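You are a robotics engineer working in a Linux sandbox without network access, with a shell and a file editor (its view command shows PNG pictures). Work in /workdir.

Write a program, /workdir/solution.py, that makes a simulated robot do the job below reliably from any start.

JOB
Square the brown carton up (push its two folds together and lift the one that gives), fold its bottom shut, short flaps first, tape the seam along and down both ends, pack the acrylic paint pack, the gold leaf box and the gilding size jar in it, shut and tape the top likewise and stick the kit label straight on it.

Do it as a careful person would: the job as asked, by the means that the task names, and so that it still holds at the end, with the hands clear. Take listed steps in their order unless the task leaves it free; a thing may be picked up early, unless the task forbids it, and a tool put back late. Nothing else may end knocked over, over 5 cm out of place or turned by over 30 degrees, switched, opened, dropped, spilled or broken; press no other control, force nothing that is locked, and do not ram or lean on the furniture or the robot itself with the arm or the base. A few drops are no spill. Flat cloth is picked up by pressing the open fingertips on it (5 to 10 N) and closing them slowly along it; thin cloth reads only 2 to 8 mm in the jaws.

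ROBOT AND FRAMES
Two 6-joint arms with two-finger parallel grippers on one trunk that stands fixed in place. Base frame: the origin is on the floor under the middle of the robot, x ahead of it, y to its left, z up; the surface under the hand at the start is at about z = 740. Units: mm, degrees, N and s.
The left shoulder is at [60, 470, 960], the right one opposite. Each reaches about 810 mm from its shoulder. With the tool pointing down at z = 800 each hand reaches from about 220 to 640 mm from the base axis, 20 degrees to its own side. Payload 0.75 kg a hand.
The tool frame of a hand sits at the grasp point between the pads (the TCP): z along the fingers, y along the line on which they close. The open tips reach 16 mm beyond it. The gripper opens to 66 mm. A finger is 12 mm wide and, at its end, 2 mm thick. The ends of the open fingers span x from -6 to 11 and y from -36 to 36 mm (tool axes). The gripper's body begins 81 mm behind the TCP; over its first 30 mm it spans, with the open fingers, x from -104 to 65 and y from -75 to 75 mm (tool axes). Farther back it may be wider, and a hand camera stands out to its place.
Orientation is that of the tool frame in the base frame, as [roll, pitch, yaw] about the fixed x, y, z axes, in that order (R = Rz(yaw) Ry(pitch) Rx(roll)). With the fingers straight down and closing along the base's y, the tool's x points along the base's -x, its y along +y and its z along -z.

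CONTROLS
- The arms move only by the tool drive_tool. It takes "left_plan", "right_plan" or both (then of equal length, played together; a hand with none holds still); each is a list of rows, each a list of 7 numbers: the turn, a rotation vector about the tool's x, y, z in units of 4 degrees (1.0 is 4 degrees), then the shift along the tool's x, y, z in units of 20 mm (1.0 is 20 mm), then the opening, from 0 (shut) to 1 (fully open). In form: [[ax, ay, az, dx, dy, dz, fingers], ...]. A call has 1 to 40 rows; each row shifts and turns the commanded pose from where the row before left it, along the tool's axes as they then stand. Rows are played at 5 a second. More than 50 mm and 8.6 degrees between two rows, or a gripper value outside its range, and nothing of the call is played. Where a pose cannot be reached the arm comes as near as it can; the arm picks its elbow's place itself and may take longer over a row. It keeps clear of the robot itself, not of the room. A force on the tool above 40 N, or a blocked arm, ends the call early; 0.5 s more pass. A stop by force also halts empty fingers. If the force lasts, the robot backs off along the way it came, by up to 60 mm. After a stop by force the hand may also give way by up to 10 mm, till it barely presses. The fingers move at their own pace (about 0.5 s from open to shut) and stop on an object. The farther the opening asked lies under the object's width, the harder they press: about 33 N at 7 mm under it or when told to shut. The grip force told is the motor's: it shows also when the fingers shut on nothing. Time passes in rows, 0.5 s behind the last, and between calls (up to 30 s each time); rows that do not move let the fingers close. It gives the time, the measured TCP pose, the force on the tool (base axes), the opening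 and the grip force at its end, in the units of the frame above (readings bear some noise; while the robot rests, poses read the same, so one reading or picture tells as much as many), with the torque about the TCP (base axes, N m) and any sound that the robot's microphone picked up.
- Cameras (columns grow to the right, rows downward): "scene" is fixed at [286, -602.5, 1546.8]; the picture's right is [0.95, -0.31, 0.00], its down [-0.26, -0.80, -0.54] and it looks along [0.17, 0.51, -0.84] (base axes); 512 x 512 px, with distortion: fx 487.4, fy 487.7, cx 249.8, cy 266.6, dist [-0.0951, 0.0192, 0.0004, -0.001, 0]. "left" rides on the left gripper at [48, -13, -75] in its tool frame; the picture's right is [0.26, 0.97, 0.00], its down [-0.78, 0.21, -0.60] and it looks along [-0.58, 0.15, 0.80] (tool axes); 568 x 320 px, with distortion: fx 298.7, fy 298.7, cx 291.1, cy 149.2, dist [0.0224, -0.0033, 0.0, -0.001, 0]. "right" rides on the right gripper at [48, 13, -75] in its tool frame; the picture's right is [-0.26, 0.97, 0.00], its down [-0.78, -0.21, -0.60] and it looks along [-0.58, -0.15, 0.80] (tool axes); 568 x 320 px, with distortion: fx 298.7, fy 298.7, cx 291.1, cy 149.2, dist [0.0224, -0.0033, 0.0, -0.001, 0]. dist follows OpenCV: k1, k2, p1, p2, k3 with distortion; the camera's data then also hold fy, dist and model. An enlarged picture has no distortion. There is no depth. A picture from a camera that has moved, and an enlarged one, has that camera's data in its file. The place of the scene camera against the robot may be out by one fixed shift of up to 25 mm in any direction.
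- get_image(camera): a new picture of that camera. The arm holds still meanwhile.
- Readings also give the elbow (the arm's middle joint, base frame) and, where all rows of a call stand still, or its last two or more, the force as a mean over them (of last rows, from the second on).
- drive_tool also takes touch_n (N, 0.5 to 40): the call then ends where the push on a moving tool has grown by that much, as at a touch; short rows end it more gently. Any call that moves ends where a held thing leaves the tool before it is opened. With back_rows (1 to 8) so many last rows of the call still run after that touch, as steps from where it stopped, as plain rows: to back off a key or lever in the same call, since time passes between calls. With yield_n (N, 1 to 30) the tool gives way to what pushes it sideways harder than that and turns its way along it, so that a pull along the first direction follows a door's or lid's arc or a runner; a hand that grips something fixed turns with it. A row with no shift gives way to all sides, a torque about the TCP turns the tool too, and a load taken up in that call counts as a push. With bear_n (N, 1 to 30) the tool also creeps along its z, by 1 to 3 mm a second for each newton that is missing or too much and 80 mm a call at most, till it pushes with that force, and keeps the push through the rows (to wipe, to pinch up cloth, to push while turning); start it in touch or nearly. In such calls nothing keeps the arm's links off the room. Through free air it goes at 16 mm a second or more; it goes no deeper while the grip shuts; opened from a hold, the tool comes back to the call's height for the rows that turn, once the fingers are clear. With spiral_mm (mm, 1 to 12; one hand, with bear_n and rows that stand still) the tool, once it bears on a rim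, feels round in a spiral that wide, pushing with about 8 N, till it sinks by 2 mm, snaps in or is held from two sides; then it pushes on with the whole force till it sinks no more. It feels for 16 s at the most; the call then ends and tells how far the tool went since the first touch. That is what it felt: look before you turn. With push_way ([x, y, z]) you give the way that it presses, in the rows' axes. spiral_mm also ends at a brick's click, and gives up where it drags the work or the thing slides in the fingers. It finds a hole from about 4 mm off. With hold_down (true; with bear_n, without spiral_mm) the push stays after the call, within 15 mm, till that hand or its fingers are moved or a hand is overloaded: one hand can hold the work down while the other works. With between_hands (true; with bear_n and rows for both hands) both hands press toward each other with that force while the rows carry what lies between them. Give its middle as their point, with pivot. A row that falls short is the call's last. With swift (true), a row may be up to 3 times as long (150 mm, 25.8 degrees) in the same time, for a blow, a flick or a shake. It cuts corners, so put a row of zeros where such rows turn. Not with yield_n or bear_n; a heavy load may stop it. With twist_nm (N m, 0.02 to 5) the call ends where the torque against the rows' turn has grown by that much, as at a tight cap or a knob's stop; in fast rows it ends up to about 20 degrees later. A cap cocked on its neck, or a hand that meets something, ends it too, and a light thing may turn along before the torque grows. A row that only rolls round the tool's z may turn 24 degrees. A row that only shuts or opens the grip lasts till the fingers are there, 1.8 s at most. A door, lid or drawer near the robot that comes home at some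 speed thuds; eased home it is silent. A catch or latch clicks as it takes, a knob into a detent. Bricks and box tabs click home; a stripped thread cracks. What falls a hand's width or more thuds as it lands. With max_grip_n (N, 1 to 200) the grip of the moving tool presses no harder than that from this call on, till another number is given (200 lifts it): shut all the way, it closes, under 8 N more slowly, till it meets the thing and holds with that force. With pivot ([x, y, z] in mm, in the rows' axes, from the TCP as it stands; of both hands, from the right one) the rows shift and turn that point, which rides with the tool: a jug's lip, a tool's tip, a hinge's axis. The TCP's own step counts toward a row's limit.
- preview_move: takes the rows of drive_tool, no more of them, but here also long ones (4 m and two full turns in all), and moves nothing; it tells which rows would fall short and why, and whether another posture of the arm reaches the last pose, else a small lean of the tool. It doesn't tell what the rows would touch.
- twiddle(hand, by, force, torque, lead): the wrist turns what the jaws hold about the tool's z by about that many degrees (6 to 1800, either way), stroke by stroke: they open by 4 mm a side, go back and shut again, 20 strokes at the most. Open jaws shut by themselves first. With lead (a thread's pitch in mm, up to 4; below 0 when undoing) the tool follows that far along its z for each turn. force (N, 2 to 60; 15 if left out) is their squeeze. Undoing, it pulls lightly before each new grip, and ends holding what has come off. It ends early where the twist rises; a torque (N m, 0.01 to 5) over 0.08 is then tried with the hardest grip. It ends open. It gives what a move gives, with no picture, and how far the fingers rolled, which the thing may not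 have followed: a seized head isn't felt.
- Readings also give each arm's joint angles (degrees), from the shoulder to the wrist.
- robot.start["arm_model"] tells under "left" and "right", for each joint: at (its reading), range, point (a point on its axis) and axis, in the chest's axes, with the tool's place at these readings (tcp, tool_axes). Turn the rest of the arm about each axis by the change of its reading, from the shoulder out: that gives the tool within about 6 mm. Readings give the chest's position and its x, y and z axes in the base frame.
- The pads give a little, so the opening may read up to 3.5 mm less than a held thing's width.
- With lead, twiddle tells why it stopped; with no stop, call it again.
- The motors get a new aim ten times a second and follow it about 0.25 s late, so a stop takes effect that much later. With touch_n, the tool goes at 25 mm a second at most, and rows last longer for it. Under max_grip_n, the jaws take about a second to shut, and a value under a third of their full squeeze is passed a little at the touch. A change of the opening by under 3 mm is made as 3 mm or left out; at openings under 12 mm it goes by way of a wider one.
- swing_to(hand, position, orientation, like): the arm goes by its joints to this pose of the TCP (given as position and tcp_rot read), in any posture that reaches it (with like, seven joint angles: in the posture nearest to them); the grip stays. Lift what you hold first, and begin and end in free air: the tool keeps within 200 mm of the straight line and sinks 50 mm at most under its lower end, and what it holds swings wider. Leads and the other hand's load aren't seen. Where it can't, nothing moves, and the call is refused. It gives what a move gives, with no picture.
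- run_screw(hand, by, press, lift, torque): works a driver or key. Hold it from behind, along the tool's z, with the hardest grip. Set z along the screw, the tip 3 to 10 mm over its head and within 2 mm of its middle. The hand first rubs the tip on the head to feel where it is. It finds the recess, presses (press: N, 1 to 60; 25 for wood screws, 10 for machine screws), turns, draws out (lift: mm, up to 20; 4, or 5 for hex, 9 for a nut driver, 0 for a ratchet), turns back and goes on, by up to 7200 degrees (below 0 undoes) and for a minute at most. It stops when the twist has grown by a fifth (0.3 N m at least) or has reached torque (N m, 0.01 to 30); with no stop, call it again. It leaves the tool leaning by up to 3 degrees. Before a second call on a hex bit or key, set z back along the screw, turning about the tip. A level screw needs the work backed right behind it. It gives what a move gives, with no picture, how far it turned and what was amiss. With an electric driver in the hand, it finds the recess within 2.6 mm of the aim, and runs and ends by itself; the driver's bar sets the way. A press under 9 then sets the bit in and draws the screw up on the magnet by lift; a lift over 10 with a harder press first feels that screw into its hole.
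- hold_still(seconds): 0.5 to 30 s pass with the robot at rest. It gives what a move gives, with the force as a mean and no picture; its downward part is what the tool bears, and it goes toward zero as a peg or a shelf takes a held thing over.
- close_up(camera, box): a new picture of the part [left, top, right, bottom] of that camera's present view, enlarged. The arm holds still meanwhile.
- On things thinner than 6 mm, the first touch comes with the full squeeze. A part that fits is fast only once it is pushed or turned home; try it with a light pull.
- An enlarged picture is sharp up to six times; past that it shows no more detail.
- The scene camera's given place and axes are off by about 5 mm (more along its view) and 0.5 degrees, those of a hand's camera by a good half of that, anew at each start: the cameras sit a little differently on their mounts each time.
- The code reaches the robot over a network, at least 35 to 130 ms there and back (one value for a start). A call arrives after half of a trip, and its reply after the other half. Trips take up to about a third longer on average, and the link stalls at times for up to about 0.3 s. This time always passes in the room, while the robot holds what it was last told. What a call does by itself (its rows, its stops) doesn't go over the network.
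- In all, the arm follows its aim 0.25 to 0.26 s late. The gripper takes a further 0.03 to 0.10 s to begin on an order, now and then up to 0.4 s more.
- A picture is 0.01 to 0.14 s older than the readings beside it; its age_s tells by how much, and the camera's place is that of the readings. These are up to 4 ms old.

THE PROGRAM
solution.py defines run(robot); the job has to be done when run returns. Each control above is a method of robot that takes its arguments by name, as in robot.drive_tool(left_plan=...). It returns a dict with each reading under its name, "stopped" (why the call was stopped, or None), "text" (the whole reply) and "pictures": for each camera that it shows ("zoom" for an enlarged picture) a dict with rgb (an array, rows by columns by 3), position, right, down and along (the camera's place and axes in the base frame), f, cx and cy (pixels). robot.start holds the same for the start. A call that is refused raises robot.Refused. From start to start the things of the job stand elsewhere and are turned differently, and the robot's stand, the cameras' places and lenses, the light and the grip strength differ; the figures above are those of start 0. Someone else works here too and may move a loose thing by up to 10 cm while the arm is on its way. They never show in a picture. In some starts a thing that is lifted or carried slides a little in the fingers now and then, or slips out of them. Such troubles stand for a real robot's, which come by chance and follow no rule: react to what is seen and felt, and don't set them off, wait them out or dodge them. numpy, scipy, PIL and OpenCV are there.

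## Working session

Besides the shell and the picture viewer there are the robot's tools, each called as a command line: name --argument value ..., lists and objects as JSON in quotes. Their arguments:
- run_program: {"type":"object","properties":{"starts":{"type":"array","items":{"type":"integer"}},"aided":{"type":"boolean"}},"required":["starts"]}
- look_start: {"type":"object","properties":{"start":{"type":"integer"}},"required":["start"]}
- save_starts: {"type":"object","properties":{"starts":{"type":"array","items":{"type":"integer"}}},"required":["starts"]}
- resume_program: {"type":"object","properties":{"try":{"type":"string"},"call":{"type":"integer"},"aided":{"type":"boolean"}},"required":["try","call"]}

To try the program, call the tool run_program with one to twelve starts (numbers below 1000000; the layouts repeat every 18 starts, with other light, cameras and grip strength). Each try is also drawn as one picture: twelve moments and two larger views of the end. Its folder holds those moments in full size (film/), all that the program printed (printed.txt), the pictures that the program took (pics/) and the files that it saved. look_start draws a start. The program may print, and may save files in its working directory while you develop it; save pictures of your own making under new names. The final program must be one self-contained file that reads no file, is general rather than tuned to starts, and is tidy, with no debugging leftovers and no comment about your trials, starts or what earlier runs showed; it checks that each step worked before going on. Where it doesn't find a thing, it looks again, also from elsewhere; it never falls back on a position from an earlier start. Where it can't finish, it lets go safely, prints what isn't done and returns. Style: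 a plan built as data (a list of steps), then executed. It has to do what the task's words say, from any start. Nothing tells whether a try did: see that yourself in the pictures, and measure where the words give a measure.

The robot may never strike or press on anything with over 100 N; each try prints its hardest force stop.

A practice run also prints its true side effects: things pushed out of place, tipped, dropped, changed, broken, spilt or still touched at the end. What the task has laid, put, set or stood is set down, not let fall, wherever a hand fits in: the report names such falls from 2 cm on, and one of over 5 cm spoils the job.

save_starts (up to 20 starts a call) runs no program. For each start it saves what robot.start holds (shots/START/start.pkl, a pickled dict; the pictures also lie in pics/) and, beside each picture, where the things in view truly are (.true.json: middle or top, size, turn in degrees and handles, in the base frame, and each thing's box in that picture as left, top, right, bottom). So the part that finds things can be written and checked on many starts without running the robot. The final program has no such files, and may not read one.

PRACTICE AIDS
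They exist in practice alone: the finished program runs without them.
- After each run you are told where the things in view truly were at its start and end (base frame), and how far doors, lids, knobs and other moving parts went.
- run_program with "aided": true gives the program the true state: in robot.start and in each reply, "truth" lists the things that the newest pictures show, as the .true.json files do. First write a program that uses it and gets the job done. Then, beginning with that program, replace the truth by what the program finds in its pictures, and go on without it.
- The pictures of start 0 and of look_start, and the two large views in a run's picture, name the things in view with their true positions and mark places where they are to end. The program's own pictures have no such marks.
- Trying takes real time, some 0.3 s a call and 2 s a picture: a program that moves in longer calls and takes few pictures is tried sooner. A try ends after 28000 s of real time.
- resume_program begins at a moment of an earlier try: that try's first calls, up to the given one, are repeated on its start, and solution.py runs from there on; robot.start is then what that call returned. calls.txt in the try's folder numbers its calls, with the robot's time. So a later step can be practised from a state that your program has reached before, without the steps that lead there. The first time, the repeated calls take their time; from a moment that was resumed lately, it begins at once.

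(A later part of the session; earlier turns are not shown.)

run_program --starts '[1008,1009,1010,1011,1013,1014,1017,1019,1021,1022,1023,1024]'

```text
start 1008: the program ran to its end; ended at 1514 s after 767 calls; force stops 0; side effects: none; picture: runs/111_start1008/film.png
truly, at the start (base frame, mm): brown carton middle [408.0, -153.0, 742.0], turned -72.0 degrees; acrylic paint pack middle [326.0, 235.0, 754.0], turned -7.0 degrees; brown carton inside top [366.0, -167.0, 818.0], turned -72.0 degrees; gold leaf box middle [314.0, 109.0, 756.0], turned 82.0 degrees; gilding size jar middle [406.0, 82.0, 760.0], turned -163.0 degrees; kit label middle [539.0, 113.0, 815.0], turned -102.0 degrees; brown carton left bottom flap middle [318.0, -151.0, 748.0], turned to 0.0 degrees (shut 90.0, open 0.0); brown carton left wall middle [399.0, -125.0, 748.0], turned to 2.0 degrees (shut 90.0, open 0.0); brown carton front bottom flap middle [324.0, -181.0, 742.0], turned to 0.0 degrees (shut 90.0, open 0.0); brown carton back bottom flap middle [370.0, -323.0, 751.0], turned to 0.0 degrees (shut 90.0, open 0.0); brown carton back wall middle [455.0, -296.0, 751.0], turned to 178.0 degrees (shut 90.0, open 0.0); brown carton left top flap middle [480.0, -98.0, 748.0], turned to 0.0 degrees (shut 90.0, open 0.0); brown carton front top flap middle [493.0, -126.0, 742.0], turned to 0.0 degrees (shut 90.0, open 0.0); brown carton right bottom flap middle [383.0, -351.0, 744.0], turned to -0.0 degrees (shut 90.0, open 0.0); brown carton right wall middle [464.0, -325.0, 744.0], turned to 2.0 degrees (shut 90.0, open 0.0); brown carton back top flap middle [539.0, -268.0, 751.0], turned to 0.0 degrees (shut 90.0, open 0.0)
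truly, at the end (base frame, mm): brown carton middle [432.0, -117.0, 792.0], turned -58.0 degrees; kit label middle [342.0, -178.0, 845.0], turned -148.0 degrees; brown carton right top flap middle [403.0, -220.0, 839.0], turned to 89.9 degrees (shut 90.0, open 0.0); brown carton back top flap middle [337.0, -183.0, 843.0], turned to 90.2 degrees (shut 90.0, open 0.0); brown carton right wall middle [425.0, -251.0, 792.0], turned to 87.6 degrees (shut 90.0, open 0.0); red tape gun middle [468.0, -550.0, 769.0], turned 38.0 degrees; brown carton front top flap middle [399.0, -137.0, 843.0], turned to 90.2 degrees (shut 90.0, open 0.0); brown carton back wall middle [305.0, -204.0, 792.0], turned to 92.4 degrees (shut 90.0, open 0.0); brown carton left top flap middle [333.0, -101.0, 839.0], turned to 89.9 degrees (shut 90.0, open 0.0)
truly, parts that move: brown carton left bottom flap turns from 90 (shut) to 0 (open) degrees: 0 at the start, 0 to 118.6 on the way, 89.7 at the end; brown carton left wall turns from 90 (shut) to 0 (open) degrees: 2 at the start, 2 to 134 on the way, 87.6 at the end; brown carton front bottom flap turns from 90 (shut) to 0 (open) degrees: 0 at the start, -1.6 to 90.3 on the way, 90 at the end; brown carton back bottom flap turns from 90 (shut) to 0 (open) degrees: 0 at the start, 0 to 90.3 on the way, 90 at the end; brown carton back wall turns from 90 (shut) to 0 (open) degrees: 178 at the start, 46 to 178 on the way, 92.4 at the end; brown carton left top flap turns from 90 (shut) to 0 (open) degrees: 0 at the start, -59.7 to 120.5 on the way, 89.9 at the end; brown carton front top flap turns from 90 (shut) to 0 (open) degrees: 0 at the start, -62.8 to 90.3 on the way, 90.2 at the end; brown carton right bottom flap turns from 90 (shut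) to 0 (open) degrees: -0 at the start, -0 to 127.6 on the way, 89.7 at the end

start 1009: the program ran to its end; ended at 1638 s after 822 calls; force stops 0; side effects: none; picture: runs/111_start1009/film.png
truly, at the start (base frame, mm): acrylic paint pack middle [425.0, 234.0, 754.0], turned 60.0 degrees; brown carton inside top [492.0, -138.0, 818.0], turned -95.0 degrees; gold leaf box middle [480.0, 83.0, 756.0], turned 150.0 degrees; gilding size jar middle [600.0, 207.0, 760.0], turned 169.0 degrees; kit label middle [646.0, 70.0, 815.0], turned -104.0 degrees; brown carton front bottom flap middle [448.0, -134.0, 742.0], turned to 0.0 degrees (shut 90.0, open 0.0); brown carton left bottom flap middle [455.0, -104.0, 748.0], turned to 0.0 degrees (shut 90.0, open 0.0); brown carton back bottom flap middle [434.0, -283.0, 751.0], turned to 0.0 degrees (shut 90.0, open 0.0); brown carton right bottom flap middle [435.0, -314.0, 744.0], turned to -0.0 degrees (shut 90.0, open 0.0); brown carton left wall middle [540.0, -112.0, 748.0], turned to 2.0 degrees (shut 90.0, open 0.0); brown carton back wall middle [522.0, -292.0, 751.0], turned to 178.0 degrees (shut 90.0, open 0.0); brown carton right wall middle [520.0, -322.0, 744.0], turned to 2.0 degrees (shut 90.0, open 0.0); brown carton left top flap middle [624.0, -120.0, 748.0], turned to 0.0 degrees (shut 90.0, open 0.0); brown carton front top flap middle [625.0, -151.0, 742.0], turned to 0.0 degrees (shut 90.0, open 0.0); brown carton back top flap middle [611.0, -300.0, 751.0], turned to 0.0 degrees (shut 90.0, open 0.0); brown carton right top flap middle [604.0, -330.0, 744.0], turned to -0.0 degrees (shut 90.0, open 0.0)
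truly, at the end (base frame, mm): brown carton middle [448.0, -120.0, 792.0], turned -58.0 degrees; kit label middle [363.0, -178.0, 845.0], turned -147.0 degrees; red tape gun middle [550.0, -505.0, 769.0], turned 38.0 degrees
truly, parts that move: brown carton front bottom flap turns from 90 (shut) to 0 (open) degrees: 0 at the start, -0.1 to 90.3 on the way, 90 at the end; brown carton left bottom flap turns from 90 (shut) to 0 (open) degrees: 0 at the start, 0 to 120.8 on the way, 89.7 at the end; brown carton back bottom flap turns from 90 (shut) to 0 (open) degrees: 0 at the start, -1.5 to 90.3 on the way, 90 at the end; brown carton right bottom flap turns from 90 (shut) to 0 (open) degrees: -0 at the start, -0 to 126.3 on the way, 89.7 at the end; brown carton left wall turns from 90 (shut) to 0 (open) degrees: 2 at the start, 2 to 132.8 on the way, 88.2 at the end; brown carton back wall turns from 90 (shut) to 0 (open) degrees: 178 at the start, 47.2 to 178 on the way, 91.8 at the end; brown carton right wall turns from 90 (shut) to 0 (open) degrees: 2 at the start, 2 to 132.8 on the way, 88.2 at the end; brown carton left top flap turns from 90 (shut) to 0 (open) degrees: 0 at the start, -62.2 to 120.6 on the way, 89.9 at the end
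Setback at 'draw it over for taping': it has not worked
Setback at 'draw it over for taping': the jaws have missed a flap

start 1010: the program ran to its end; ended at 1734 s after 843 calls; force stops 0; side effects: none; picture: runs/111_start1010/film.png
truly, at the start (base frame, mm): brown carton middle [363.0, -90.0, 742.0], turned -73.0 degrees; acrylic paint pack middle [340.0, 203.0, 754.0], turned -18.0 degrees; brown carton inside top [320.0, -102.0, 818.0], turned -73.0 degrees; gold leaf box middle [315.0, 95.0, 756.0], turned 180.0 degrees; gilding size jar middle [337.0, 315.0, 760.0], turned -67.0 degrees; kit label middle [470.0, 132.0, 815.0], turned -104.0 degrees; brown carton left bottom flap middle [273.0, -85.0, 748.0], turned to 0.0 degrees (shut 90.0, open 0.0); brown carton left wall middle [355.0, -61.0, 748.0], turned to 2.0 degrees (shut 90.0, open 0.0); brown carton front bottom flap middle [278.0, -115.0, 742.0], turned to 0.0 degrees (shut 90.0, open 0.0); label feeder middle [495.0, 126.0, 777.0], turned -104.0 degrees; brown carton left top flap middle [436.0, -37.0, 748.0], turned to 0.0 degrees (shut 90.0, open 0.0); brown carton front top flap middle [448.0, -64.0, 742.0], turned to 0.0 degrees (shut 90.0, open 0.0); brown carton back bottom flap middle [321.0, -259.0, 751.0], turned to 0.0 degrees (shut 90.0, open 0.0); brown carton back wall middle [406.0, -233.0, 751.0], turned to 178.0 degrees (shut 90.0, open 0.0); brown carton right bottom flap middle [333.0, -286.0, 744.0], turned to -0.0 degrees (shut 90.0, open 0.0); brown carton right wall middle [415.0, -262.0, 744.0], turned to 2.0 degrees (shut 90.0, open 0.0)
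truly, at the end (base frame, mm): brown carton middle [425.0, -108.0, 792.0], turned -57.0 degrees; kit label middle [335.0, -170.0, 845.0], turned -147.0 degrees
truly, parts that move: brown carton left bottom flap turns from 90 (shut) to 0 (open) degrees: 0 at the start, 0 to 118.9 on the way, 89.7 at the end; brown carton left wall turns from 90 (shut) to 0 (open) degrees: 2 at the start, 2 to 134.5 on the way, 88.1 at the end; brown carton front bottom flap turns from 90 (shut) to 0 (open) degrees: 0 at the start, -0.8 to 90.3 on the way, 90 at the end; brown carton left top flap turns from 90 (shut) to 0 (open) degrees: 0 at the start, -60.2 to 117.5 on the way, 89.9 at the end; brown carton front top flap turns from 90 (shut) to 0 (open) degrees: 0 at the start, -65 to 90.3 on the way, 90.2 at the end; brown carton back bottom flap turns from 90 (shut) to 0 (open) degrees: 0 at the start, -4.3 to 90.3 on the way, 90 at the end; brown carton back wall turns from 90 (shut) to 0 (open) degrees: 178 at the start, 45.5 to 178 on the way, 91.9 at the end; brown carton right bottom flap turns from 90 (shut) to 0 (open) degrees: -0 at the start, -0 to 129.5 on the way, 89.7 at the end

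start 1011: the program ran to its end; ended at 1642 s after 822 calls; force stops 1, the hardest at 48 N; side effects: none; picture: runs/111_start1011/film.png
truly, at the start (base frame, mm): brown carton middle [368.0, -118.0, 742.0], turned -62.0 degrees; acrylic paint pack middle [390.0, 236.0, 754.0], turned -79.0 degrees; brown carton inside top [329.0, -139.0, 818.0], turned -62.0 degrees; gold leaf box middle [362.0, 87.0, 756.0], turned -61.0 degrees; gilding size jar middle [454.0, 45.0, 760.0], turned 97.0 degrees; kit label middle [533.0, 109.0, 815.0], turned -88.0 degrees; brown carton left bottom flap middle [279.0, -132.0, 748.0], turned to 0.0 degrees (shut 90.0, open 0.0); brown carton left wall middle [354.0, -92.0, 748.0], turned to 2.0 degrees (shut 90.0, open 0.0); brown carton front bottom flap middle [290.0, -160.0, 742.0], turned to 0.0 degrees (shut 90.0, open 0.0); brown carton left top flap middle [428.0, -51.0, 748.0], turned to 0.0 degrees (shut 90.0, open 0.0); brown carton front top flap middle [446.0, -76.0, 742.0], turned to 0.0 degrees (shut 90.0, open 0.0); brown carton back bottom flap middle [361.0, -292.0, 751.0], turned to 0.0 degrees (shut 90.0, open 0.0); brown carton back wall middle [439.0, -250.0, 751.0], turned to 178.0 degrees (shut 90.0, open 0.0); brown carton back top flap middle [517.0, -208.0, 751.0], turned to 0.0 degrees (shut 90.0, open 0.0); label feeder middle [559.0, 110.0, 777.0], turned -88.0 degrees; red tape gun middle [432.0, -470.0, 769.0], turned -12.0 degrees
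truly, at the end (base frame, mm): brown carton middle [429.0, -104.0, 792.0], turned -58.0 degrees; kit label middle [340.0, -166.0, 845.0], turned -147.0 degrees; red tape gun middle [440.0, -480.0, 769.0], turned -20.0 degrees; brown carton right wall middle [423.0, -239.0, 792.0], turned to 87.5 degrees (shut 90.0, open 0.0); brown carton back top flap middle [335.0, -172.0, 843.0], turned to 90.2 degrees (shut 90.0, open 0.0); brown carton front top flap middle [397.0, -125.0, 843.0], turned to 90.2 degrees (shut 90.0, open 0.0); brown carton back wall middle [303.0, -192.0, 792.0], turned to 92.5 degrees (shut 90.0, open 0.0); brown carton left top flap middle [331.0, -89.0, 839.0], turned to 89.9 degrees (shut 90.0, open 0.0)
truly, parts that move: brown carton left bottom flap turns from 90 (shut) to 0 (open) degrees: 0 at the start, 0 to 122 on the way, 89.7 at the end; brown carton left wall turns from 90 (shut) to 0 (open) degrees: 2 at the start, 2 to 133.6 on the way, 87.5 at the end; brown carton front bottom flap turns from 90 (shut) to 0 (open) degrees: 0 at the start, -0.7 to 90.3 on the way, 90 at the end; brown carton left top flap turns from 90 (shut) to 0 (open) degrees: 0 at the start, -62 to 99.9 on the way, 89.9 at the end; brown carton front top flap turns from 90 (shut) to 0 (open) degrees: 0 at the start, -63.4 to 90.3 on the way, 90.2 at the end; brown carton back bottom flap turns from 90 (shut) to 0 (open) degrees: 0 at the start, -0.9 to 90.3 on the way, 90 at the end; brown carton back wall turns from 90 (shut) to 0 (open) degrees: 178 at the start, 46.4 to 178 on the way, 92.5 at the end; brown carton back top flap turns from 90 (shut) to 0 (open) degrees: 0 at the start, -63.6 to 90.3 on the way, 90.2 at the end
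Setback at 'pack the gold leaf box': a move was stopped: stopped in row 4 (left hand): the force on the tool passed its limit at 48 N (the readings are from after the stop); the commanded pose is now the measured one

start 1013: the program ran to its end; ended at 1600 s after 750 calls; force stops 0; side effects: none; picture: runs/111_start1013/film.png
truly, at the start (base frame, mm): brown carton middle [427.0, -45.0, 742.0], turned -103.0 degrees; acrylic paint pack middle [480.0, 208.0, 754.0], turned 167.0 degrees; brown carton inside top [384.0, -35.0, 818.0], turned -103.0 degrees; gold leaf box middle [347.0, 184.0, 756.0], turned 24.0 degrees; gilding size jar middle [326.0, 301.0, 760.0], turned 150.0 degrees; kit label middle [601.0, 156.0, 815.0], turned -96.0 degrees; brown carton back bottom flap middle [306.0, -171.0, 751.0], turned to 0.0 degrees (shut 90.0, open 0.0); brown carton front bottom flap middle [341.0, -25.0, 742.0], turned to 0.0 degrees (shut 90.0, open 0.0); brown carton left bottom flap middle [352.0, 4.0, 748.0], turned to 0.0 degrees (shut 90.0, open 0.0); brown carton back wall middle [393.0, -191.0, 751.0], turned to 178.0 degrees (shut 90.0, open 0.0); brown carton left wall middle [434.0, -16.0, 748.0], turned to 2.0 degrees (shut 90.0, open 0.0); label feeder middle [627.0, 153.0, 777.0], turned -96.0 degrees; brown carton left top flap middle [517.0, -35.0, 748.0], turned to 0.0 degrees (shut 90.0, open 0.0); brown carton back top flap middle [479.0, -211.0, 751.0], turned to 0.0 degrees (shut 90.0, open 0.0); brown carton front top flap middle [514.0, -65.0, 742.0], turned to 0.0 degrees (shut 90.0, open 0.0)
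truly, at the end (base frame, mm): brown carton middle [435.0, -121.0, 792.0], turned -58.0 degrees; kit label middle [345.0, -183.0, 845.0], turned -147.0 degrees; brown carton right top flap middle [407.0, -224.0, 839.0], turned to 89.9 degrees (shut 90.0, open 0.0); brown carton back top flap middle [340.0, -188.0, 843.0], turned to 90.2 degrees (shut 90.0, open 0.0); brown carton right wall middle [428.0, -255.0, 792.0], turned to 87.5 degrees (shut 90.0, open 0.0); brown carton front top flap middle [402.0, -142.0, 843.0], turned to 90.2 degrees (shut 90.0, open 0.0); red tape gun middle [535.0, -393.0, 769.0], turned 23.0 degrees; brown carton back wall middle [308.0, -209.0, 792.0], turned to 92.5 degrees (shut 90.0, open 0.0); brown carton left top flap middle [336.0, -106.0, 839.0], turned to 89.9 degrees (shut 90.0, open 0.0)
truly, parts that move: brown carton back bottom flap turns from 90 (shut) to 0 (open) degrees: 0 at the start, -0.2 to 90.3 on the way, 90 at the end; brown carton front bottom flap turns from 90 (shut) to 0 (open) degrees: 0 at the start, 0 to 90.3 on the way, 90 at the end; brown carton left bottom flap turns from 90 (shut) to 0 (open) degrees: 0 at the start, 0 to 118.9 on the way, 89.7 at the end; brown carton back wall turns from 90 (shut) to 0 (open) degrees: 178 at the start, 46.2 to 178 on the way, 92.5 at the end; brown carton left wall turns from 90 (shut) to 0 (open) degrees: 2 at the start, 2 to 133.8 on the way, 87.5 at the end; brown carton left top flap turns from 90 (shut) to 0 (open) degrees: 0 at the start, -57.9 to 117.3 on the way, 89.9 at the end; brown carton back top flap turns from 90 (shut) to 0 (open) degrees: 0 at the start, -64.2 to 90.3 on the way, 90.2 at the end; brown carton front top flap turns from 90 (shut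) to 0 (open) degrees: 0 at the start, -61.4 to 90.3 on the way, 90.2 at the end

start 1014: the program ran to its end; ended at 1541 s after 745 calls; force stops 0; side effects: none; picture: runs/111_start1014/film.png
truly, at the start (base frame, mm): brown carton middle [460.0, -75.0, 742.0], turned -90.0 degrees; acrylic paint pack middle [429.0, 318.0, 754.0], turned 0.0 degrees; brown carton inside top [415.0, -75.0, 818.0], turned -90.0 degrees; gold leaf box middle [557.0, 266.0, 756.0], turned -24.0 degrees; gilding size jar middle [459.0, 165.0, 760.0], turned -56.0 degrees; kit label middle [555.0, 140.0, 815.0], turned -90.0 degrees; brown carton left bottom flap middle [375.0, -45.0, 748.0], turned to 0.0 degrees (shut 90.0, open 0.0); brown carton front bottom flap middle [371.0, -75.0, 742.0], turned to 0.0 degrees (shut 90.0, open 0.0); label feeder middle [581.0, 140.0, 777.0], turned -90.0 degrees; brown carton back bottom flap middle [371.0, -225.0, 751.0], turned to 0.0 degrees (shut 90.0, open 0.0); brown carton left wall middle [460.0, -45.0, 748.0], turned to 2.0 degrees (shut 90.0, open 0.0); brown carton right bottom flap middle [375.0, -255.0, 744.0], turned to -0.0 degrees (shut 90.0, open 0.0); brown carton back wall middle [460.0, -225.0, 751.0], turned to 178.0 degrees (shut 90.0, open 0.0); brown carton right wall middle [460.0, -255.0, 744.0], turned to 2.0 degrees (shut 90.0, open 0.0); brown carton left top flap middle [545.0, -45.0, 748.0], turned to 0.0 degrees (shut 90.0, open 0.0); brown carton front top flap middle [549.0, -75.0, 742.0], turned to 0.0 degrees (shut 90.0, open 0.0)
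truly, at the end (base frame, mm): brown carton middle [427.0, -117.0, 792.0], turned -57.0 degrees; kit label middle [339.0, -182.0, 845.0], turned -147.0 degrees; brown carton right top flap middle [400.0, -219.0, 839.0], turned to 89.9 degrees (shut 90.0, open 0.0); brown carton back top flap middle [333.0, -184.0, 843.0], turned to 90.2 degrees (shut 90.0, open 0.0); brown carton right wall middle [422.0, -251.0, 792.0], turned to 87.5 degrees (shut 90.0, open 0.0); red tape gun middle [483.0, -464.0, 769.0], turned 16.0 degrees; brown carton front top flap middle [395.0, -137.0, 843.0], turned to 90.2 degrees (shut 90.0, open 0.0); brown carton back wall middle [301.0, -205.0, 792.0], turned to 92.5 degrees (shut 90.0, open 0.0); brown carton left top flap middle [328.0, -102.0, 839.0], turned to 89.9 degrees (shut 90.0, open 0.0)
truly, parts that move: brown carton left bottom flap turns from 90 (shut) to 0 (open) degrees: 0 at the start, 0 to 118.6 on the way, 89.7 at the end; brown carton front bottom flap turns from 90 (shut) to 0 (open) degrees: 0 at the start, -0.5 to 90.3 on the way, 90 at the end; brown carton back bottom flap turns from 90 (shut) to 0 (open) degrees: 0 at the start, 0 to 90.3 on the way, 90 at the end; brown carton left wall turns from 90 (shut) to 0 (open) degrees: 2 at the start, 2 to 131.6 on the way, 87.5 at the end; brown carton right bottom flap turns from 90 (shut) to 0 (open) degrees: -0 at the start, -0 to 124.4 on the way, 89.7 at the end; brown carton back wall turns from 90 (shut) to 0 (open) degrees: 178 at the start, 48.4 to 178 on the way, 92.5 at the end; brown carton right wall turns from 90 (shut) to 0 (open) degrees: 2 at the start, 2 to 131.6 on the way, 87.5 at the end; brown carton left top flap turns from 90 (shut)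 to 0 (open) degrees: 0 at the start, -62.5 to 115.3 on the way, 89.9 at the end

start 1017: the program ran to its end; ended at 1581 s after 800 calls; force stops 0; side effects: none; picture: runs/111_start1017/film.png
truly, at the start (base frame, mm): brown carton middle [480.0, -207.0, 742.0], turned -94.0 degrees; acrylic paint pack middle [413.0, 233.0, 754.0], turned 4.0 degrees; brown carton inside top [435.0, -204.0, 818.0], turned -94.0 degrees; gold leaf box middle [355.0, -13.0, 756.0], turned -67.0 degrees; gilding size jar middle [448.0, 4.0, 760.0], turned 25.0 degrees; kit label middle [587.0, 25.0, 815.0], turned -59.0 degrees; brown carton left bottom flap middle [397.0, -170.0, 748.0], turned to 0.0 degrees (shut 90.0, open 0.0); brown carton front bottom flap middle [391.0, -200.0, 742.0], turned to 0.0 degrees (shut 90.0, open 0.0); brown carton back bottom flap middle [380.0, -350.0, 751.0], turned to 0.0 degrees (shut 90.0, open 0.0); brown carton left wall middle [482.0, -177.0, 748.0], turned to 2.0 degrees (shut 90.0, open 0.0); brown carton right bottom flap middle [381.0, -380.0, 744.0], turned to -0.0 degrees (shut 90.0, open 0.0); brown carton back wall middle [468.0, -356.0, 751.0], turned to 178.0 degrees (shut 90.0, open 0.0); brown carton right wall middle [466.0, -387.0, 744.0], turned to 2.0 degrees (shut 90.0, open 0.0); brown carton left top flap middle [567.0, -184.0, 748.0], turned to 0.0 degrees (shut 90.0, open 0.0); brown carton front top flap middle [568.0, -214.0, 742.0], turned to 0.0 degrees (shut 90.0, open 0.0); label feeder middle [609.0, 38.0, 777.0], turned -59.0 degrees
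truly, at the end (base frame, mm): brown carton middle [431.0, -113.0, 792.0], turned -59.0 degrees; kit label middle [587.0, 25.0, 815.0], turned -59.0 degrees; brown carton left top flap middle [333.0, -96.0, 839.0], turned to 90.0 degrees (shut 90.0, open 0.0); brown carton front top flap middle [399.0, -133.0, 843.0], turned to 90.3 degrees (shut 90.0, open 0.0); brown carton right top flap middle [402.0, -215.0, 839.0], turned to 90.0 degrees (shut 90.0, open 0.0); brown carton left wall middle [312.0, -64.0, 792.0], turned to 87.5 degrees (shut 90.0, open 0.0); brown carton back top flap middle [336.0, -178.0, 843.0], turned to 90.2 degrees (shut 90.0, open 0.0); label feeder middle [609.0, 38.0, 777.0], turned -59.0 degrees
truly, parts that move: brown carton left bottom flap turns from 90 (shut) to 0 (open) degrees: 0 at the start, 0 to 123.5 on the way, 89.7 at the end; brown carton front bottom flap turns from 90 (shut) to 0 (open) degrees: 0 at the start, -0.1 to 90.3 on the way, 90 at the end; brown carton back bottom flap turns from 90 (shut) to 0 (open) degrees: 0 at the start, -0.6 to 90.3 on the way, 90 at the end; brown carton left wall turns from 90 (shut) to 0 (open) degrees: 2 at the start, 2 to 133.4 on the way, 87.5 at the end; brown carton right bottom flap turns from 90 (shut) to 0 (open) degrees: -0 at the start, -0 to 126.8 on the way, 89.7 at the end; brown carton back wall turns from 90 (shut) to 0 (open) degrees: 178 at the start, 46.6 to 178 on the way, 92.5 at the end; brown carton right wall turns from 90 (shut) to 0 (open) degrees: 2 at the start, 2 to 133.4 on the way, 87.5 at the end; brown carton left top flap turns from 90 (shut) to 0 (open) degrees: 0 at the start, -57.6 to 121.7 on the way, 90 at the end
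Setback at 'make room for the label': no room or reach to get at the label
Setback at 'make room for the label': no room or reach to get at the label
Setback at 'make room for the label': no room or reach to get at the label
Setback at 'make room for the label': no room or reach to get at the label
Setback at 'make room for the label': no room or reach to get at the label
Setback at 'make room for the label': no room or reach to get at the label
Not done: make room for the label
Not done: stick the label on
Not done: take the hands clear

start 1019: the program ran to its end; ended at 1653 s after 858 calls; force stops 0; side effects: none; picture: runs/111_start1019/film.png
truly, at the start (base frame, mm): acrylic paint pack middle [376.0, 101.0, 754.0], turned -70.0 degrees; brown carton inside top [478.0, -211.0, 818.0], turned -88.0 degrees; gold leaf box middle [324.0, -68.0, 756.0], turned 129.0 degrees; gilding size jar middle [542.0, 107.0, 760.0], turned 46.0 degrees; kit label middle [544.0, -11.0, 815.0], turned -89.0 degrees; label feeder middle [570.0, -11.0, 777.0], turned -89.0 degrees; brown carton left bottom flap middle [436.0, -182.0, 748.0], turned to 0.0 degrees (shut 90.0, open 0.0); brown carton front bottom flap middle [433.0, -213.0, 742.0], turned to 0.0 degrees (shut 90.0, open 0.0); brown carton back bottom flap middle [438.0, -363.0, 751.0], turned to 0.0 degrees (shut 90.0, open 0.0); brown carton left wall middle [521.0, -180.0, 748.0], turned to 2.0 degrees (shut 90.0, open 0.0); brown carton right bottom flap middle [443.0, -393.0, 744.0], turned to -0.0 degrees (shut 90.0, open 0.0); brown carton back wall middle [527.0, -360.0, 751.0], turned to 178.0 degrees (shut 90.0, open 0.0); brown carton right wall middle [528.0, -390.0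, 744.0], turned to 2.0 degrees (shut 90.0, open 0.0); brown carton left top flap middle [606.0, -177.0, 748.0], turned to 0.0 degrees (shut 90.0, open 0.0); brown carton front top flap middle [611.0, -207.0, 742.0], turned to 0.0 degrees (shut 90.0, open 0.0); brown carton back top flap middle [616.0, -357.0, 751.0], turned to 0.0 degrees (shut 90.0, open 0.0)
truly, at the end (base frame, mm): brown carton middle [427.0, -113.0, 792.0], turned -56.0 degrees; kit label middle [343.0, -178.0, 845.0], turned -146.0 degrees; brown carton right top flap middle [402.0, -217.0, 839.0], turned to 89.9 degrees (shut 90.0, open 0.0); brown carton back top flap middle [335.0, -183.0, 843.0], turned to 90.2 degrees (shut 90.0, open 0.0); brown carton right wall middle [424.0, -248.0, 792.0], turned to 87.5 degrees (shut 90.0, open 0.0); brown carton front top flap middle [395.0, -135.0, 843.0], turned to 90.2 degrees (shut 90.0, open 0.0); brown carton back wall middle [303.0, -204.0, 792.0], turned to 92.5 degrees (shut 90.0, open 0.0); brown carton left top flap middle [328.0, -101.0, 839.0], turned to 89.9 degrees (shut 90.0, open 0.0); red tape gun middle [442.0, -649.0, 769.0], turned -6.0 degrees
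truly, parts that move: brown carton left bottom flap turns from 90 (shut) to 0 (open) degrees: 0 at the start, 0 to 119.2 on the way, 89.7 at the end; brown carton front bottom flap turns from 90 (shut) to 0 (open) degrees: 0 at the start, -3.4 to 90.3 on the way, 90 at the end; brown carton back bottom flap turns from 90 (shut) to 0 (open) degrees: 0 at the start, -1.7 to 90.3 on the way, 90 at the end; brown carton left wall turns from 90 (shut) to 0 (open) degrees: 2 at the start, 2 to 134.3 on the way, 87.5 at the end; brown carton right bottom flap turns from 90 (shut) to 0 (open) degrees: -0 at the start, -0 to 127.1 on the way, 89.7 at the end; brown carton back wall turns from 90 (shut) to 0 (open) degrees: 178 at the start, 45.7 to 178 on the way, 92.5 at the end; brown carton right wall turns from 90 (shut) to 0 (open) degrees: 2 at the start, 2 to 134.3 on the way, 87.5 at the end; brown carton left top flap turns from 90 (shut) to 0 (open) degrees: 0 at the start, -55.5 to 124.5 on the way, 89.9 at the end

start 1021: the program ran to its end; ended at 1534 s after 759 calls; force stops 0; side effects: none; picture: runs/111_start1021/film.png
truly, at the start (base frame, mm): brown carton middle [410.0, -125.0, 742.0], turned -90.0 degrees; acrylic paint pack middle [320.0, 199.0, 754.0], turned 149.0 degrees; brown carton inside top [365.0, -125.0, 818.0], turned -90.0 degrees; gold leaf box middle [301.0, 39.0, 756.0], turned 50.0 degrees; gilding size jar middle [423.0, 211.0, 760.0], turned 166.0 degrees; kit label middle [505.0, 90.0, 815.0], turned -90.0 degrees; brown carton left bottom flap middle [325.0, -95.0, 748.0], turned to 0.0 degrees (shut 90.0, open 0.0); brown carton front bottom flap middle [321.0, -125.0, 742.0], turned to 0.0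 degrees (shut 90.0, open 0.0); brown carton left wall middle [410.0, -95.0, 748.0], turned to 2.0 degrees (shut 90.0, open 0.0); label feeder middle [531.0, 90.0, 777.0], turned -90.0 degrees; brown carton back bottom flap middle [321.0, -275.0, 751.0], turned to 0.0 degrees (shut 90.0, open 0.0); brown carton back wall middle [410.0, -275.0, 751.0], turned to 178.0 degrees (shut 90.0, open 0.0); brown carton right bottom flap middle [325.0, -305.0, 744.0], turned to -0.0 degrees (shut 90.0, open 0.0); brown carton left top flap middle [495.0, -95.0, 748.0], turned to 0.0 degrees (shut 90.0, open 0.0); brown carton front top flap middle [499.0, -125.0, 742.0], turned to 0.0 degrees (shut 90.0, open 0.0); brown carton right wall middle [410.0, -305.0, 744.0], turned to 2.0 degrees (shut 90.0, open 0.0)
truly, at the end (base frame, mm): brown carton middle [435.0, -124.0, 792.0], turned -59.0 degrees; kit label middle [345.0, -184.0, 845.0], turned -149.0 degrees
truly, parts that move: brown carton left bottom flap turns from 90 (shut) to 0 (open) degrees: 0 at the start, 0 to 119.6 on the way, 89.7 at the end; brown carton front bottom flap turns from 90 (shut) to 0 (open) degrees: 0 at the start, -0.4 to 90.3 on the way, 90 at the end; brown carton left wall turns from 90 (shut) to 0 (open) degrees: 2 at the start, 2 to 132.6 on the way, 87.6 at the end; brown carton back bottom flap turns from 90 (shut) to 0 (open) degrees: 0 at the start, 0 to 90.3 on the way, 90 at the end; brown carton back wall turns from 90 (shut) to 0 (open) degrees: 178 at the start, 47.4 to 178 on the way, 92.4 at the end; brown carton right bottom flap turns from 90 (shut) to 0 (open) degrees: -0 at the start, -0 to 123.6 on the way, 89.7 at the end; brown carton left top flap turns from 90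 (shut) to 0 (open) degrees: 0 at the start, -60.5 to 117.9 on the way, 89.9 at the end; brown carton front top flap turns from 90 (shut) to 0 (open) degrees: 0 at the start, -60.9 to 90.3 on the way, 90.2 at the end

start 1022: the program ran to its end; ended at 1660 s after 833 calls; force stops 0; side effects: none; picture: runs/111_start1022/film.png
truly, at the start (base frame, mm): brown carton middle [390.0, -251.0, 742.0], turned -95.0 degrees; acrylic paint pack middle [460.0, -21.0, 754.0], turned 67.0 degrees; brown carton inside top [345.0, -247.0, 818.0], turned -95.0 degrees; gold leaf box middle [324.0, 27.0, 756.0], turned 105.0 degrees; gilding size jar middle [377.0, 176.0, 760.0], turned -17.0 degrees; kit label middle [579.0, -43.0, 815.0], turned -94.0 degrees; brown carton left wall middle [392.0, -221.0, 748.0], turned to 2.0 degrees (shut 90.0, open 0.0); brown carton left bottom flap middle [308.0, -214.0, 748.0], turned to 0.0 degrees (shut 90.0, open 0.0); brown carton front bottom flap middle [301.0, -244.0, 742.0], turned to 0.0 degrees (shut 90.0, open 0.0); brown carton back wall middle [378.0, -400.0, 751.0], turned to 178.0 degrees (shut 90.0, open 0.0); brown carton back bottom flap middle [289.0, -393.0, 751.0], turned to 0.0 degrees (shut 90.0, open 0.0); brown carton left top flap middle [477.0, -227.0, 748.0], turned to 0.0 degrees (shut 90.0, open 0.0); brown carton front top flap middle [478.0, -258.0, 742.0], turned to 0.0 degrees (shut 90.0, open 0.0); brown carton right wall middle [376.0, -430.0, 744.0], turned to 2.0 degrees (shut 90.0, open 0.0); brown carton back top flap middle [467.0, -407.0, 751.0], turned to 0.0 degrees (shut 90.0, open 0.0); brown carton right bottom flap middle [291.0, -423.0, 744.0], turned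 to -0.0 degrees (shut 90.0, open 0.0)
truly, at the end (base frame, mm): brown carton middle [434.0, -119.0, 792.0], turned -58.0 degrees; kit label middle [344.0, -175.0, 845.0], turned -148.0 degrees; brown carton right top flap middle [406.0, -220.0, 839.0], turned to 89.9 degrees (shut 90.0, open 0.0); brown carton back top flap middle [338.0, -184.0, 843.0], turned to 90.2 degrees (shut 90.0, open 0.0); brown carton right wall middle [426.0, -252.0, 792.0], turned to 88.5 degrees (shut 90.0, open 0.0); brown carton front top flap middle [402.0, -140.0, 843.0], turned to 90.2 degrees (shut 90.0, open 0.0); brown carton back wall middle [306.0, -204.0, 792.0], turned to 91.5 degrees (shut 90.0, open 0.0); brown carton left top flap middle [334.0, -103.0, 839.0], turned to 89.9 degrees (shut 90.0, open 0.0); red tape gun middle [526.0, -621.0, 769.0], turned -4.0 degrees
truly, parts that move: brown carton left wall turns from 90 (shut) to 0 (open) degrees: 2 at the start, 2 to 132.9 on the way, 88.5 at the end; brown carton left bottom flap turns from 90 (shut) to 0 (open) degrees: 0 at the start, 0 to 122.2 on the way, 89.7 at the end; brown carton front bottom flap turns from 90 (shut) to 0 (open) degrees: 0 at the start, -0.6 to 90.3 on the way, 90 at the end; brown carton back wall turns from 90 (shut) to 0 (open) degrees: 178 at the start, 47.1 to 178 on the way, 91.5 at the end; brown carton back bottom flap turns from 90 (shut) to 0 (open) degrees: 0 at the start, 0 to 90.3 on the way, 90 at the end; brown carton left top flap turns from 90 (shut) to 0 (open) degrees: 0 at the start, -62 to 116.7 on the way, 89.9 at the end; brown carton front top flap turns from 90 (shut) to 0 (open) degrees: 0 at the start, -59.9 to 90.3 on the way, 90.2 at the end; brown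 carton right wall turns from 90 (shut) to 0 (open) degrees: 2 at the start, 2 to 132.9 on the way, 88.5 at the end
Setback at 'lay the flat carton ready': the hand does not get round the acrylic paint pack

start 1023: the program ran to its end; ended at 1744 s after 885 calls; force stops 0; side effects: none; picture: runs/111_start1023/film.png
truly, at the start (base frame, mm): brown carton middle [460.0, -175.0, 742.0], turned -90.0 degrees; acrylic paint pack middle [411.0, 192.0, 754.0], turned -115.0 degrees; brown carton inside top [415.0, -175.0, 818.0], turned -90.0 degrees; gold leaf box middle [341.0, 61.0, 756.0], turned 150.0 degrees; gilding size jar middle [450.0, 48.0, 760.0], turned -143.0 degrees; kit label middle [555.0, 40.0, 815.0], turned -90.0 degrees; brown carton back bottom flap middle [371.0, -325.0, 751.0], turned to 0.0 degrees (shut 90.0, open 0.0); brown carton back wall middle [460.0, -325.0, 751.0], turned to 178.0 degrees (shut 90.0, open 0.0); brown carton right bottom flap middle [375.0, -355.0, 744.0], turned to -0.0 degrees (shut 90.0, open 0.0); brown carton right wall middle [460.0, -355.0, 744.0], turned to 2.0 degrees (shut 90.0, open 0.0); brown carton front bottom flap middle [371.0, -175.0, 742.0], turned to 0.0 degrees (shut 90.0, open 0.0); brown carton left bottom flap middle [375.0, -145.0, 748.0], turned to 0.0 degrees (shut 90.0, open 0.0); brown carton left wall middle [460.0, -145.0, 748.0], turned to 2.0 degrees (shut 90.0, open 0.0); brown carton back top flap middle [549.0, -325.0, 751.0], turned to 0.0 degrees (shut 90.0, open 0.0); brown carton front top flap middle [549.0, -175.0, 742.0], turned to 0.0 degrees (shut 90.0, open 0.0); brown carton left top flap middle [545.0, -145.0, 748.0], turned to 0.0 degrees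 (shut 90.0, open 0.0)
truly, at the end (base frame, mm): brown carton middle [435.0, -119.0, 792.0], turned -57.0 degrees; kit label middle [343.0, -175.0, 845.0], turned -147.0 degrees; red tape gun middle [479.0, -568.0, 769.0], turned 9.0 degrees
truly, parts that move: brown carton back bottom flap turns from 90 (shut) to 0 (open) degrees: 0 at the start, 0 to 90.3 on the way, 90 at the end; brown carton back wall turns from 90 (shut) to 0 (open) degrees: 178 at the start, 47.4 to 178 on the way, 92.2 at the end; brown carton right bottom flap turns from 90 (shut) to 0 (open) degrees: -0 at the start, -0 to 126.9 on the way, 89.7 at the end; brown carton right wall turns from 90 (shut) to 0 (open) degrees: 2 at the start, 2 to 132.6 on the way, 87.8 at the end; brown carton front bottom flap turns from 90 (shut) to 0 (open) degrees: 0 at the start, -0.1 to 90.3 on the way, 90 at the end; brown carton left bottom flap turns from 90 (shut) to 0 (open) degrees: 0 at the start, 0 to 122.5 on the way, 89.7 at the end; brown carton left wall turns from 90 (shut) to 0 (open) degrees: 2 at the start, 2 to 132.6 on the way, 87.8 at the end; brown carton back top flap turns from 90 (shut) to 0 (open) degrees: 0 at the start, -63.8 to 90.3 on the way, 90.2 at the end

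start 1024: the program ran to its end; ended at 1562 s after 731 calls; force stops 0; side effects: none; picture: runs/111_start1024/film.png
truly, at the start (base frame, mm): brown carton middle [423.0, -57.0, 742.0], turned -72.0 degrees; acrylic paint pack middle [334.0, 288.0, 754.0], turned -101.0 degrees; brown carton inside top [381.0, -70.0, 818.0], turned -72.0 degrees; gold leaf box middle [499.0, 299.0, 756.0], turned 47.0 degrees; gilding size jar middle [429.0, 180.0, 760.0], turned 35.0 degrees; kit label middle [573.0, 135.0, 815.0], turned -72.0 degrees; brown carton left bottom flap middle [333.0, -54.0, 748.0], turned to 0.0 degrees (shut 90.0, open 0.0); brown carton front bottom flap middle [339.0, -84.0, 742.0], turned to 0.0 degrees (shut 90.0, open 0.0); brown carton left wall middle [414.0, -28.0, 748.0], turned to 2.0 degrees (shut 90.0, open 0.0); brown carton left top flap middle [495.0, -2.0, 748.0], turned to 0.0 degrees (shut 90.0, open 0.0); brown carton back bottom flap middle [385.0, -227.0, 751.0], turned to 0.0 degrees (shut 90.0, open 0.0); brown carton front top flap middle [508.0, -29.0, 742.0], turned to 0.0 degrees (shut 90.0, open 0.0); brown carton back wall middle [469.0, -199.0, 751.0], turned to 178.0 degrees (shut 90.0, open 0.0); brown carton right bottom flap middle [398.0, -254.0, 744.0], turned to -0.0 degrees (shut 90.0, open 0.0); brown carton right wall middle [479.0, -228.0, 744.0], turned to 2.0 degrees (shut 90.0, open 0.0); brown carton back top flap middle [554.0, -172.0, 751.0], turned to 0.0 degrees (shut 90.0, open 0.0)
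truly, at the end (base frame, mm): brown carton middle [434.0, -113.0, 792.0], turned -57.0 degrees; kit label middle [346.0, -175.0, 845.0], turned -147.0 degrees; brown carton right top flap middle [408.0, -215.0, 839.0], turned to 89.9 degrees (shut 90.0, open 0.0); red tape gun middle [477.0, -469.0, 769.0], turned 13.0 degrees; brown carton right wall middle [430.0, -246.0, 792.0], turned to 88.0 degrees (shut 90.0, open 0.0); brown carton back top flap middle [340.0, -180.0, 843.0], turned to 90.2 degrees (shut 90.0, open 0.0); brown carton front top flap middle [402.0, -134.0, 843.0], turned to 90.2 degrees (shut 90.0, open 0.0); brown carton back wall middle [309.0, -201.0, 792.0], turned to 92.0 degrees (shut 90.0, open 0.0); brown carton left top flap middle [335.0, -99.0, 839.0], turned to 89.9 degrees (shut 90.0, open 0.0)
truly, parts that move: brown carton left bottom flap turns from 90 (shut) to 0 (open) degrees: 0 at the start, 0 to 117.6 on the way, 89.7 at the end; brown carton front bottom flap turns from 90 (shut) to 0 (open) degrees: 0 at the start, -0.7 to 90.3 on the way, 90 at the end; brown carton left wall turns from 90 (shut) to 0 (open) degrees: 2 at the start, 2 to 133.9 on the way, 88 at the end; brown carton left top flap turns from 90 (shut) to 0 (open) degrees: 0 at the start, -61.1 to 117.5 on the way, 89.9 at the end; brown carton back bottom flap turns from 90 (shut) to 0 (open) degrees: 0 at the start, -1.1 to 90.3 on the way, 90 at the end; brown carton front top flap turns from 90 (shut) to 0 (open) degrees: 0 at the start, -61.3 to 90.3 on the way, 90.2 at the end; brown carton back wall turns from 90 (shut) to 0 (open) degrees: 178 at the start, 46.1 to 178 on the way, 92 at the end; brown carton right bottom flap turns from 90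 (shut) to 0 (open) degrees: -0 at the start, -0 to 127.1 on the way, 89.7 at the end
```

```bash
cd /workdir; cp solution.py dev/final_v1.py; cat /tmp/ld.py; grep -n "^def best_of" -B6 -A42 src/s2_arm.py; grep -n "^class Track" -A135 src/s2_arm.py
```

```text
import sys; ARGS=sys.argv[1:]; sys.argv=sys.argv[:1]
exec(open('/workdir/src/dry.py').read())
np.set_printoptions(precision=1,suppress=True,linewidth=170)
def dec(v):
    if isinstance(v,tuple) and v and isinstance(v[0],str) and v[0]=='@': return globals()[v[1]](**{k:dec(x) for k,x in v[2].items() if v[1]=='Box' or k in globals()[v[1]].__dataclass_fields__})
    if isinstance(v,list): return [dec(x) for x in v]
    return v
def load(run,ck):
    d=f'/workdir/runs/{run}'; f=Fake(0); f.start=pickle.load(open(d+'/start.pkl','rb')); job=Job(f); S=pickle.load(open(f'{d}/ck{ck:02d}.pkl','rb'))
    for a in job.rig.arms:
        for k,v in S['arms'][a.name].items(): setattr(a,k,Load(**v) if k=='load' else v)
        a.read=a.read+a.offsets; a.offsets=a.offsets*0
    for k,v in S['scene'].items(): setattr(job.scene,k,dec(v))
    return job
270-
271-def leeway(gap):
272-    """What a gap leaves to spare. The balls are roomy, so a slight overlap will do at a pinch."""
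273-    return max(gap - 3, (gap + 4) / 8) if gap > -4 else gap + 4
274-
275-
276:def best_of(options, spare=lambda option: option.spare, patience=20):
277-    """The first option with plenty to spare, else the one with most. Once a fair one is found, only
278-    so many more are tried."""
279-    best, most = None, -math.inf
280-    for option in options:
281-        value = spare(option)
282-        if best is None or value > most + min(.5, abs(most) / 10):
283-            best, most = option, value
284-        patience -= most > FAIR
285-        if most >= AMPLE - .5 or patience < 0:
286-            break
287-    return best
288-
289-
290-def first_fair(options, spare=lambda option: option.spare):
291-    """The first option with a fair amount to spare, else the one with most."""
292-    return best_of(options, lambda option: min(3 * spare(option), AMPLE))
293-
294-
295-def first_possible(options):
296-    return best_of(options, lambda option: AMPLE if option.spare > 0 else option.spare)
297-
298-
299-def resample(rows, count):
300-    """`count` rows evenly along the given ones, less the first."""
301-    at = np.linspace(0, len(rows) - 1, count + 1)[1:]
302-    return np.column_stack([np.interp(at, np.arange(len(rows)), column) for column in rows.T])
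303-
304-
305-def sweep(joints):
306-    return np.linalg.norm(joints * JOINT_SWEEP, axis=-1)
307-
308-
309-def find_route(arm, goal, free_gap):
310-    """Waypoints in joint space from the arm's aim to the goal; `free_gap` rates joint angles."""
311-    ends = np.array([arm.row[:6], goal])
312-    end_gaps = np.minimum(free_gap(ends), ROUTE_GAP)
313-
314-    def is_free(a, b):
315-        line = np.linspace(a, b, 2 + int(sweep(b - a) / 20))
316-        needed = (end_gaps[:, None] - 3 + sweep(line - ends[:, None]) / 10).min(0)
317-        return (free_gap(line) >= np.minimum(needed, ROUTE_GAP)).all()
318-
211:class Track:
212-    """A hand's way through named legs of keys, solved for the joints.
213-
214-    `spare` is the least that the way keeps from joint limits and from obstacles.
215-    """
216-
217-    def __init__(self, arm, legs, room, start=None, load=None, may_flip=True):
218-        self.arm, self.load, self.spans = arm, load or Load(), {}
219-        last = next(iter(legs.values()))[0]
220-        if start is not None:
221-            last = Key(arm.hand(start[:6]), start[6], start[7:])
222-        poses, extras = [last.pose], [np.r_[last.grip, last.push]]
223-        for name, keys in legs.items():
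224-            self.spans[name] = []
225-            for key in keys:
226-                step = invert(last.pose) @ key.pose
227-                count = math.ceil(max(key.rows, np.linalg.norm(origin(step)) / key.pace,
228-                                      np.linalg.norm(turn_of(step)) / 5))
229-                shares = np.arange(1, count + 1) / count
230-                self.spans[name].append(slice(len(poses) - 1, len(poses) + count))
231-                poses.extend(blend(last.pose, key.pose, shares))
232-                extras.extend(extras[-1] + np.outer(shares, np.r_[key.grip, key.push] - extras[-1]))
233-                last = key
234-        self.rows, self.spare = None, -math.inf
235-        poses = np.array(poses)
236-        both = arm.solve(poses)
237-        if np.isnan(both).any():
238-            return
239-        firsts = both[:1 + may_flip, 0] if start is None else [start[:6]]
240-        paths = [arm.follow(poses, first) for first in firsts]
241-        path = max(paths, key=lambda p: min(joint_spare(p), AMPLE) - np.abs(p[:, 3]).mean() / 90)
242-        self.rows, self.spare = np.hstack([path, extras]), min(joint_spare(path), AMPLE)
243-        if self.spare > AT_A_PINCH:
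244-            self.spare = min(self.spare, leeway(room.gaps(self.balls()).min()))
245-
246-    def balls(self):
247-        return self.arm.balls(self.rows[:, :6], self.rows[:, 6], self.load)
248-
249-    def shifted(self, offset):
250-        """The same track, a little to one side; what keeps its shape is the way of the load's contact."""
251-        links = self.arm.links(self.rows[:, :6])
252-        spot, axes = place(links[:, 5], [self.load.contact]), self.arm.axes(links)
253-        slopes = np.concatenate([np.radians(np.cross(axes, spot - origin(links))), axes], -1)
254-        track = copy(self)
255-        track.rows = self.rows.copy()
256-        track.rows[:, :6] += np.linalg.solve(slopes @ np.swapaxes(slopes, 1, 2) + np.eye(6) / 50,
257-                                             slopes[..., :3] @ offset[:, None])[..., 0]
258-        return track
259-
260-    def __getitem__(self, name):
261-        return Leg(name, self.arm, [self.rows[span] for span in self.spans[name]])
262-
263-
264-def joint_spare(path):
265-    """Degrees to spare to joint limits, to the stretched elbow and to a straight or whirling wrist."""
266-    whirl = np.abs(np.diff(path, axis=0)).max(initial=0)
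267-    return min((path - JOINT_LOW).min() - 3, (JOINT_HIGH - path).min() - 3,
268-               path[:, 2].min() - 22, np.abs(path[:, 4]).min() - 5, 35 - whirl)
269-
270-
271-def leeway(gap):
272-    """What a gap leaves to spare. The balls are roomy, so a slight overlap will do at a pinch."""
273-    return max(gap - 3, (gap + 4) / 8) if gap > -4 else gap + 4
274-
275-
276-def best_of(options, spare=lambda option: option.spare, patience=20):
277-    """The first option with plenty to spare, else the one with most. Once a fair one is found, only
278-    so many more are tried."""
279-    best, most = None, -math.inf
280-    for option in options:
281-        value = spare(option)
282-        if best is None or value > most + min(.5, abs(most) / 10):
283-            best, most = option, value
284-        patience -= most > FAIR
285-        if most >= AMPLE - .5 or patience < 0:
286-            break
287-    return best
288-
289-
290-def first_fair(options, spare=lambda option: option.spare):
291-    """The first option with a fair amount to spare, else the one with most."""
292-    return best_of(options, lambda option: min(3 * spare(option), AMPLE))
293-
294-
295-def first_possible(options):
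296-    return best_of(options, lambda option: AMPLE if option.spare > 0 else option.spare)
297-
298-
299-def resample(rows, count):
300-    """`count` rows evenly along the given ones, less the first."""
301-    at = np.linspace(0, len(rows) - 1, count + 1)[1:]
302-    return np.column_stack([np.interp(at, np.arange(len(rows)), column) for column in rows.T])
303-
304-
305-def sweep(joints):
306-    return np.linalg.norm(joints * JOINT_SWEEP, axis=-1)
307-
308-
309-def find_route(arm, goal, free_gap):
310-    """Waypoints in joint space from the arm's aim to the goal; `free_gap` rates joint angles."""
311-    ends = np.array([arm.row[:6], goal])
312-    end_gaps = np.minimum(free_gap(ends), ROUTE_GAP)
313-
314-    def is_free(a, b):
315-        line = np.linspace(a, b, 2 + int(sweep(b - a) / 20))
316-        needed = (end_gaps[:, None] - 3 + sweep(line - ends[:, None]) / 10).min(0)
317-        return (free_gap(line) >= np.minimum(needed, ROUTE_GAP)).all()
318-
319-    def usable(nodes):
320-        nodes = [n for n in nodes if joint_spare(n[None]) > 0]
321-        return [n for n in nodes if free_gap(n[None])[0] > ROUTE_GAP]
322-
323-    nodes = list(ends) + usable(
324-        arm.follow((shift(z=up) @ arm.hand(end) @ back(away))[None], end)[0]
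325-        for end in ends for up, away in ((0, 60), (60, 0), (60, 60), (140, 0), (140, 90), (240, 40)))
326-    verdicts, dice = {}, np.random.default_rng(0)
327-    for _ in range(8):
328-        costs = sweep(np.array(nodes)[:, None] - np.array(nodes)) + 100
329-        while True:
330-            for (i, j), free in verdicts.items():
331-                if not free:
332-                    costs[i, j] = costs[j, i] = 0
333-            _, before = dijkstra(costs, indices=1, return_predecessors=True)
334-            if before[0] < 0:
335-                break
336-            way = [0]
337-            while way[-1] != 1:
338-                way.append(before[way[-1]])
339-            for edge in zip(way, way[1:]):
340-                if edge not in verdicts:
341-                    verdicts[edge] = is_free(nodes[edge[0]], nodes[edge[1]])
342-                if not verdicts[edge]:
343-                    break
344-            else:
345-                return [nodes[i] for i in way]
346-        shares = np.clip(dice.uniform(-.5, 1.5, (16, 6)), 0, 1)
```

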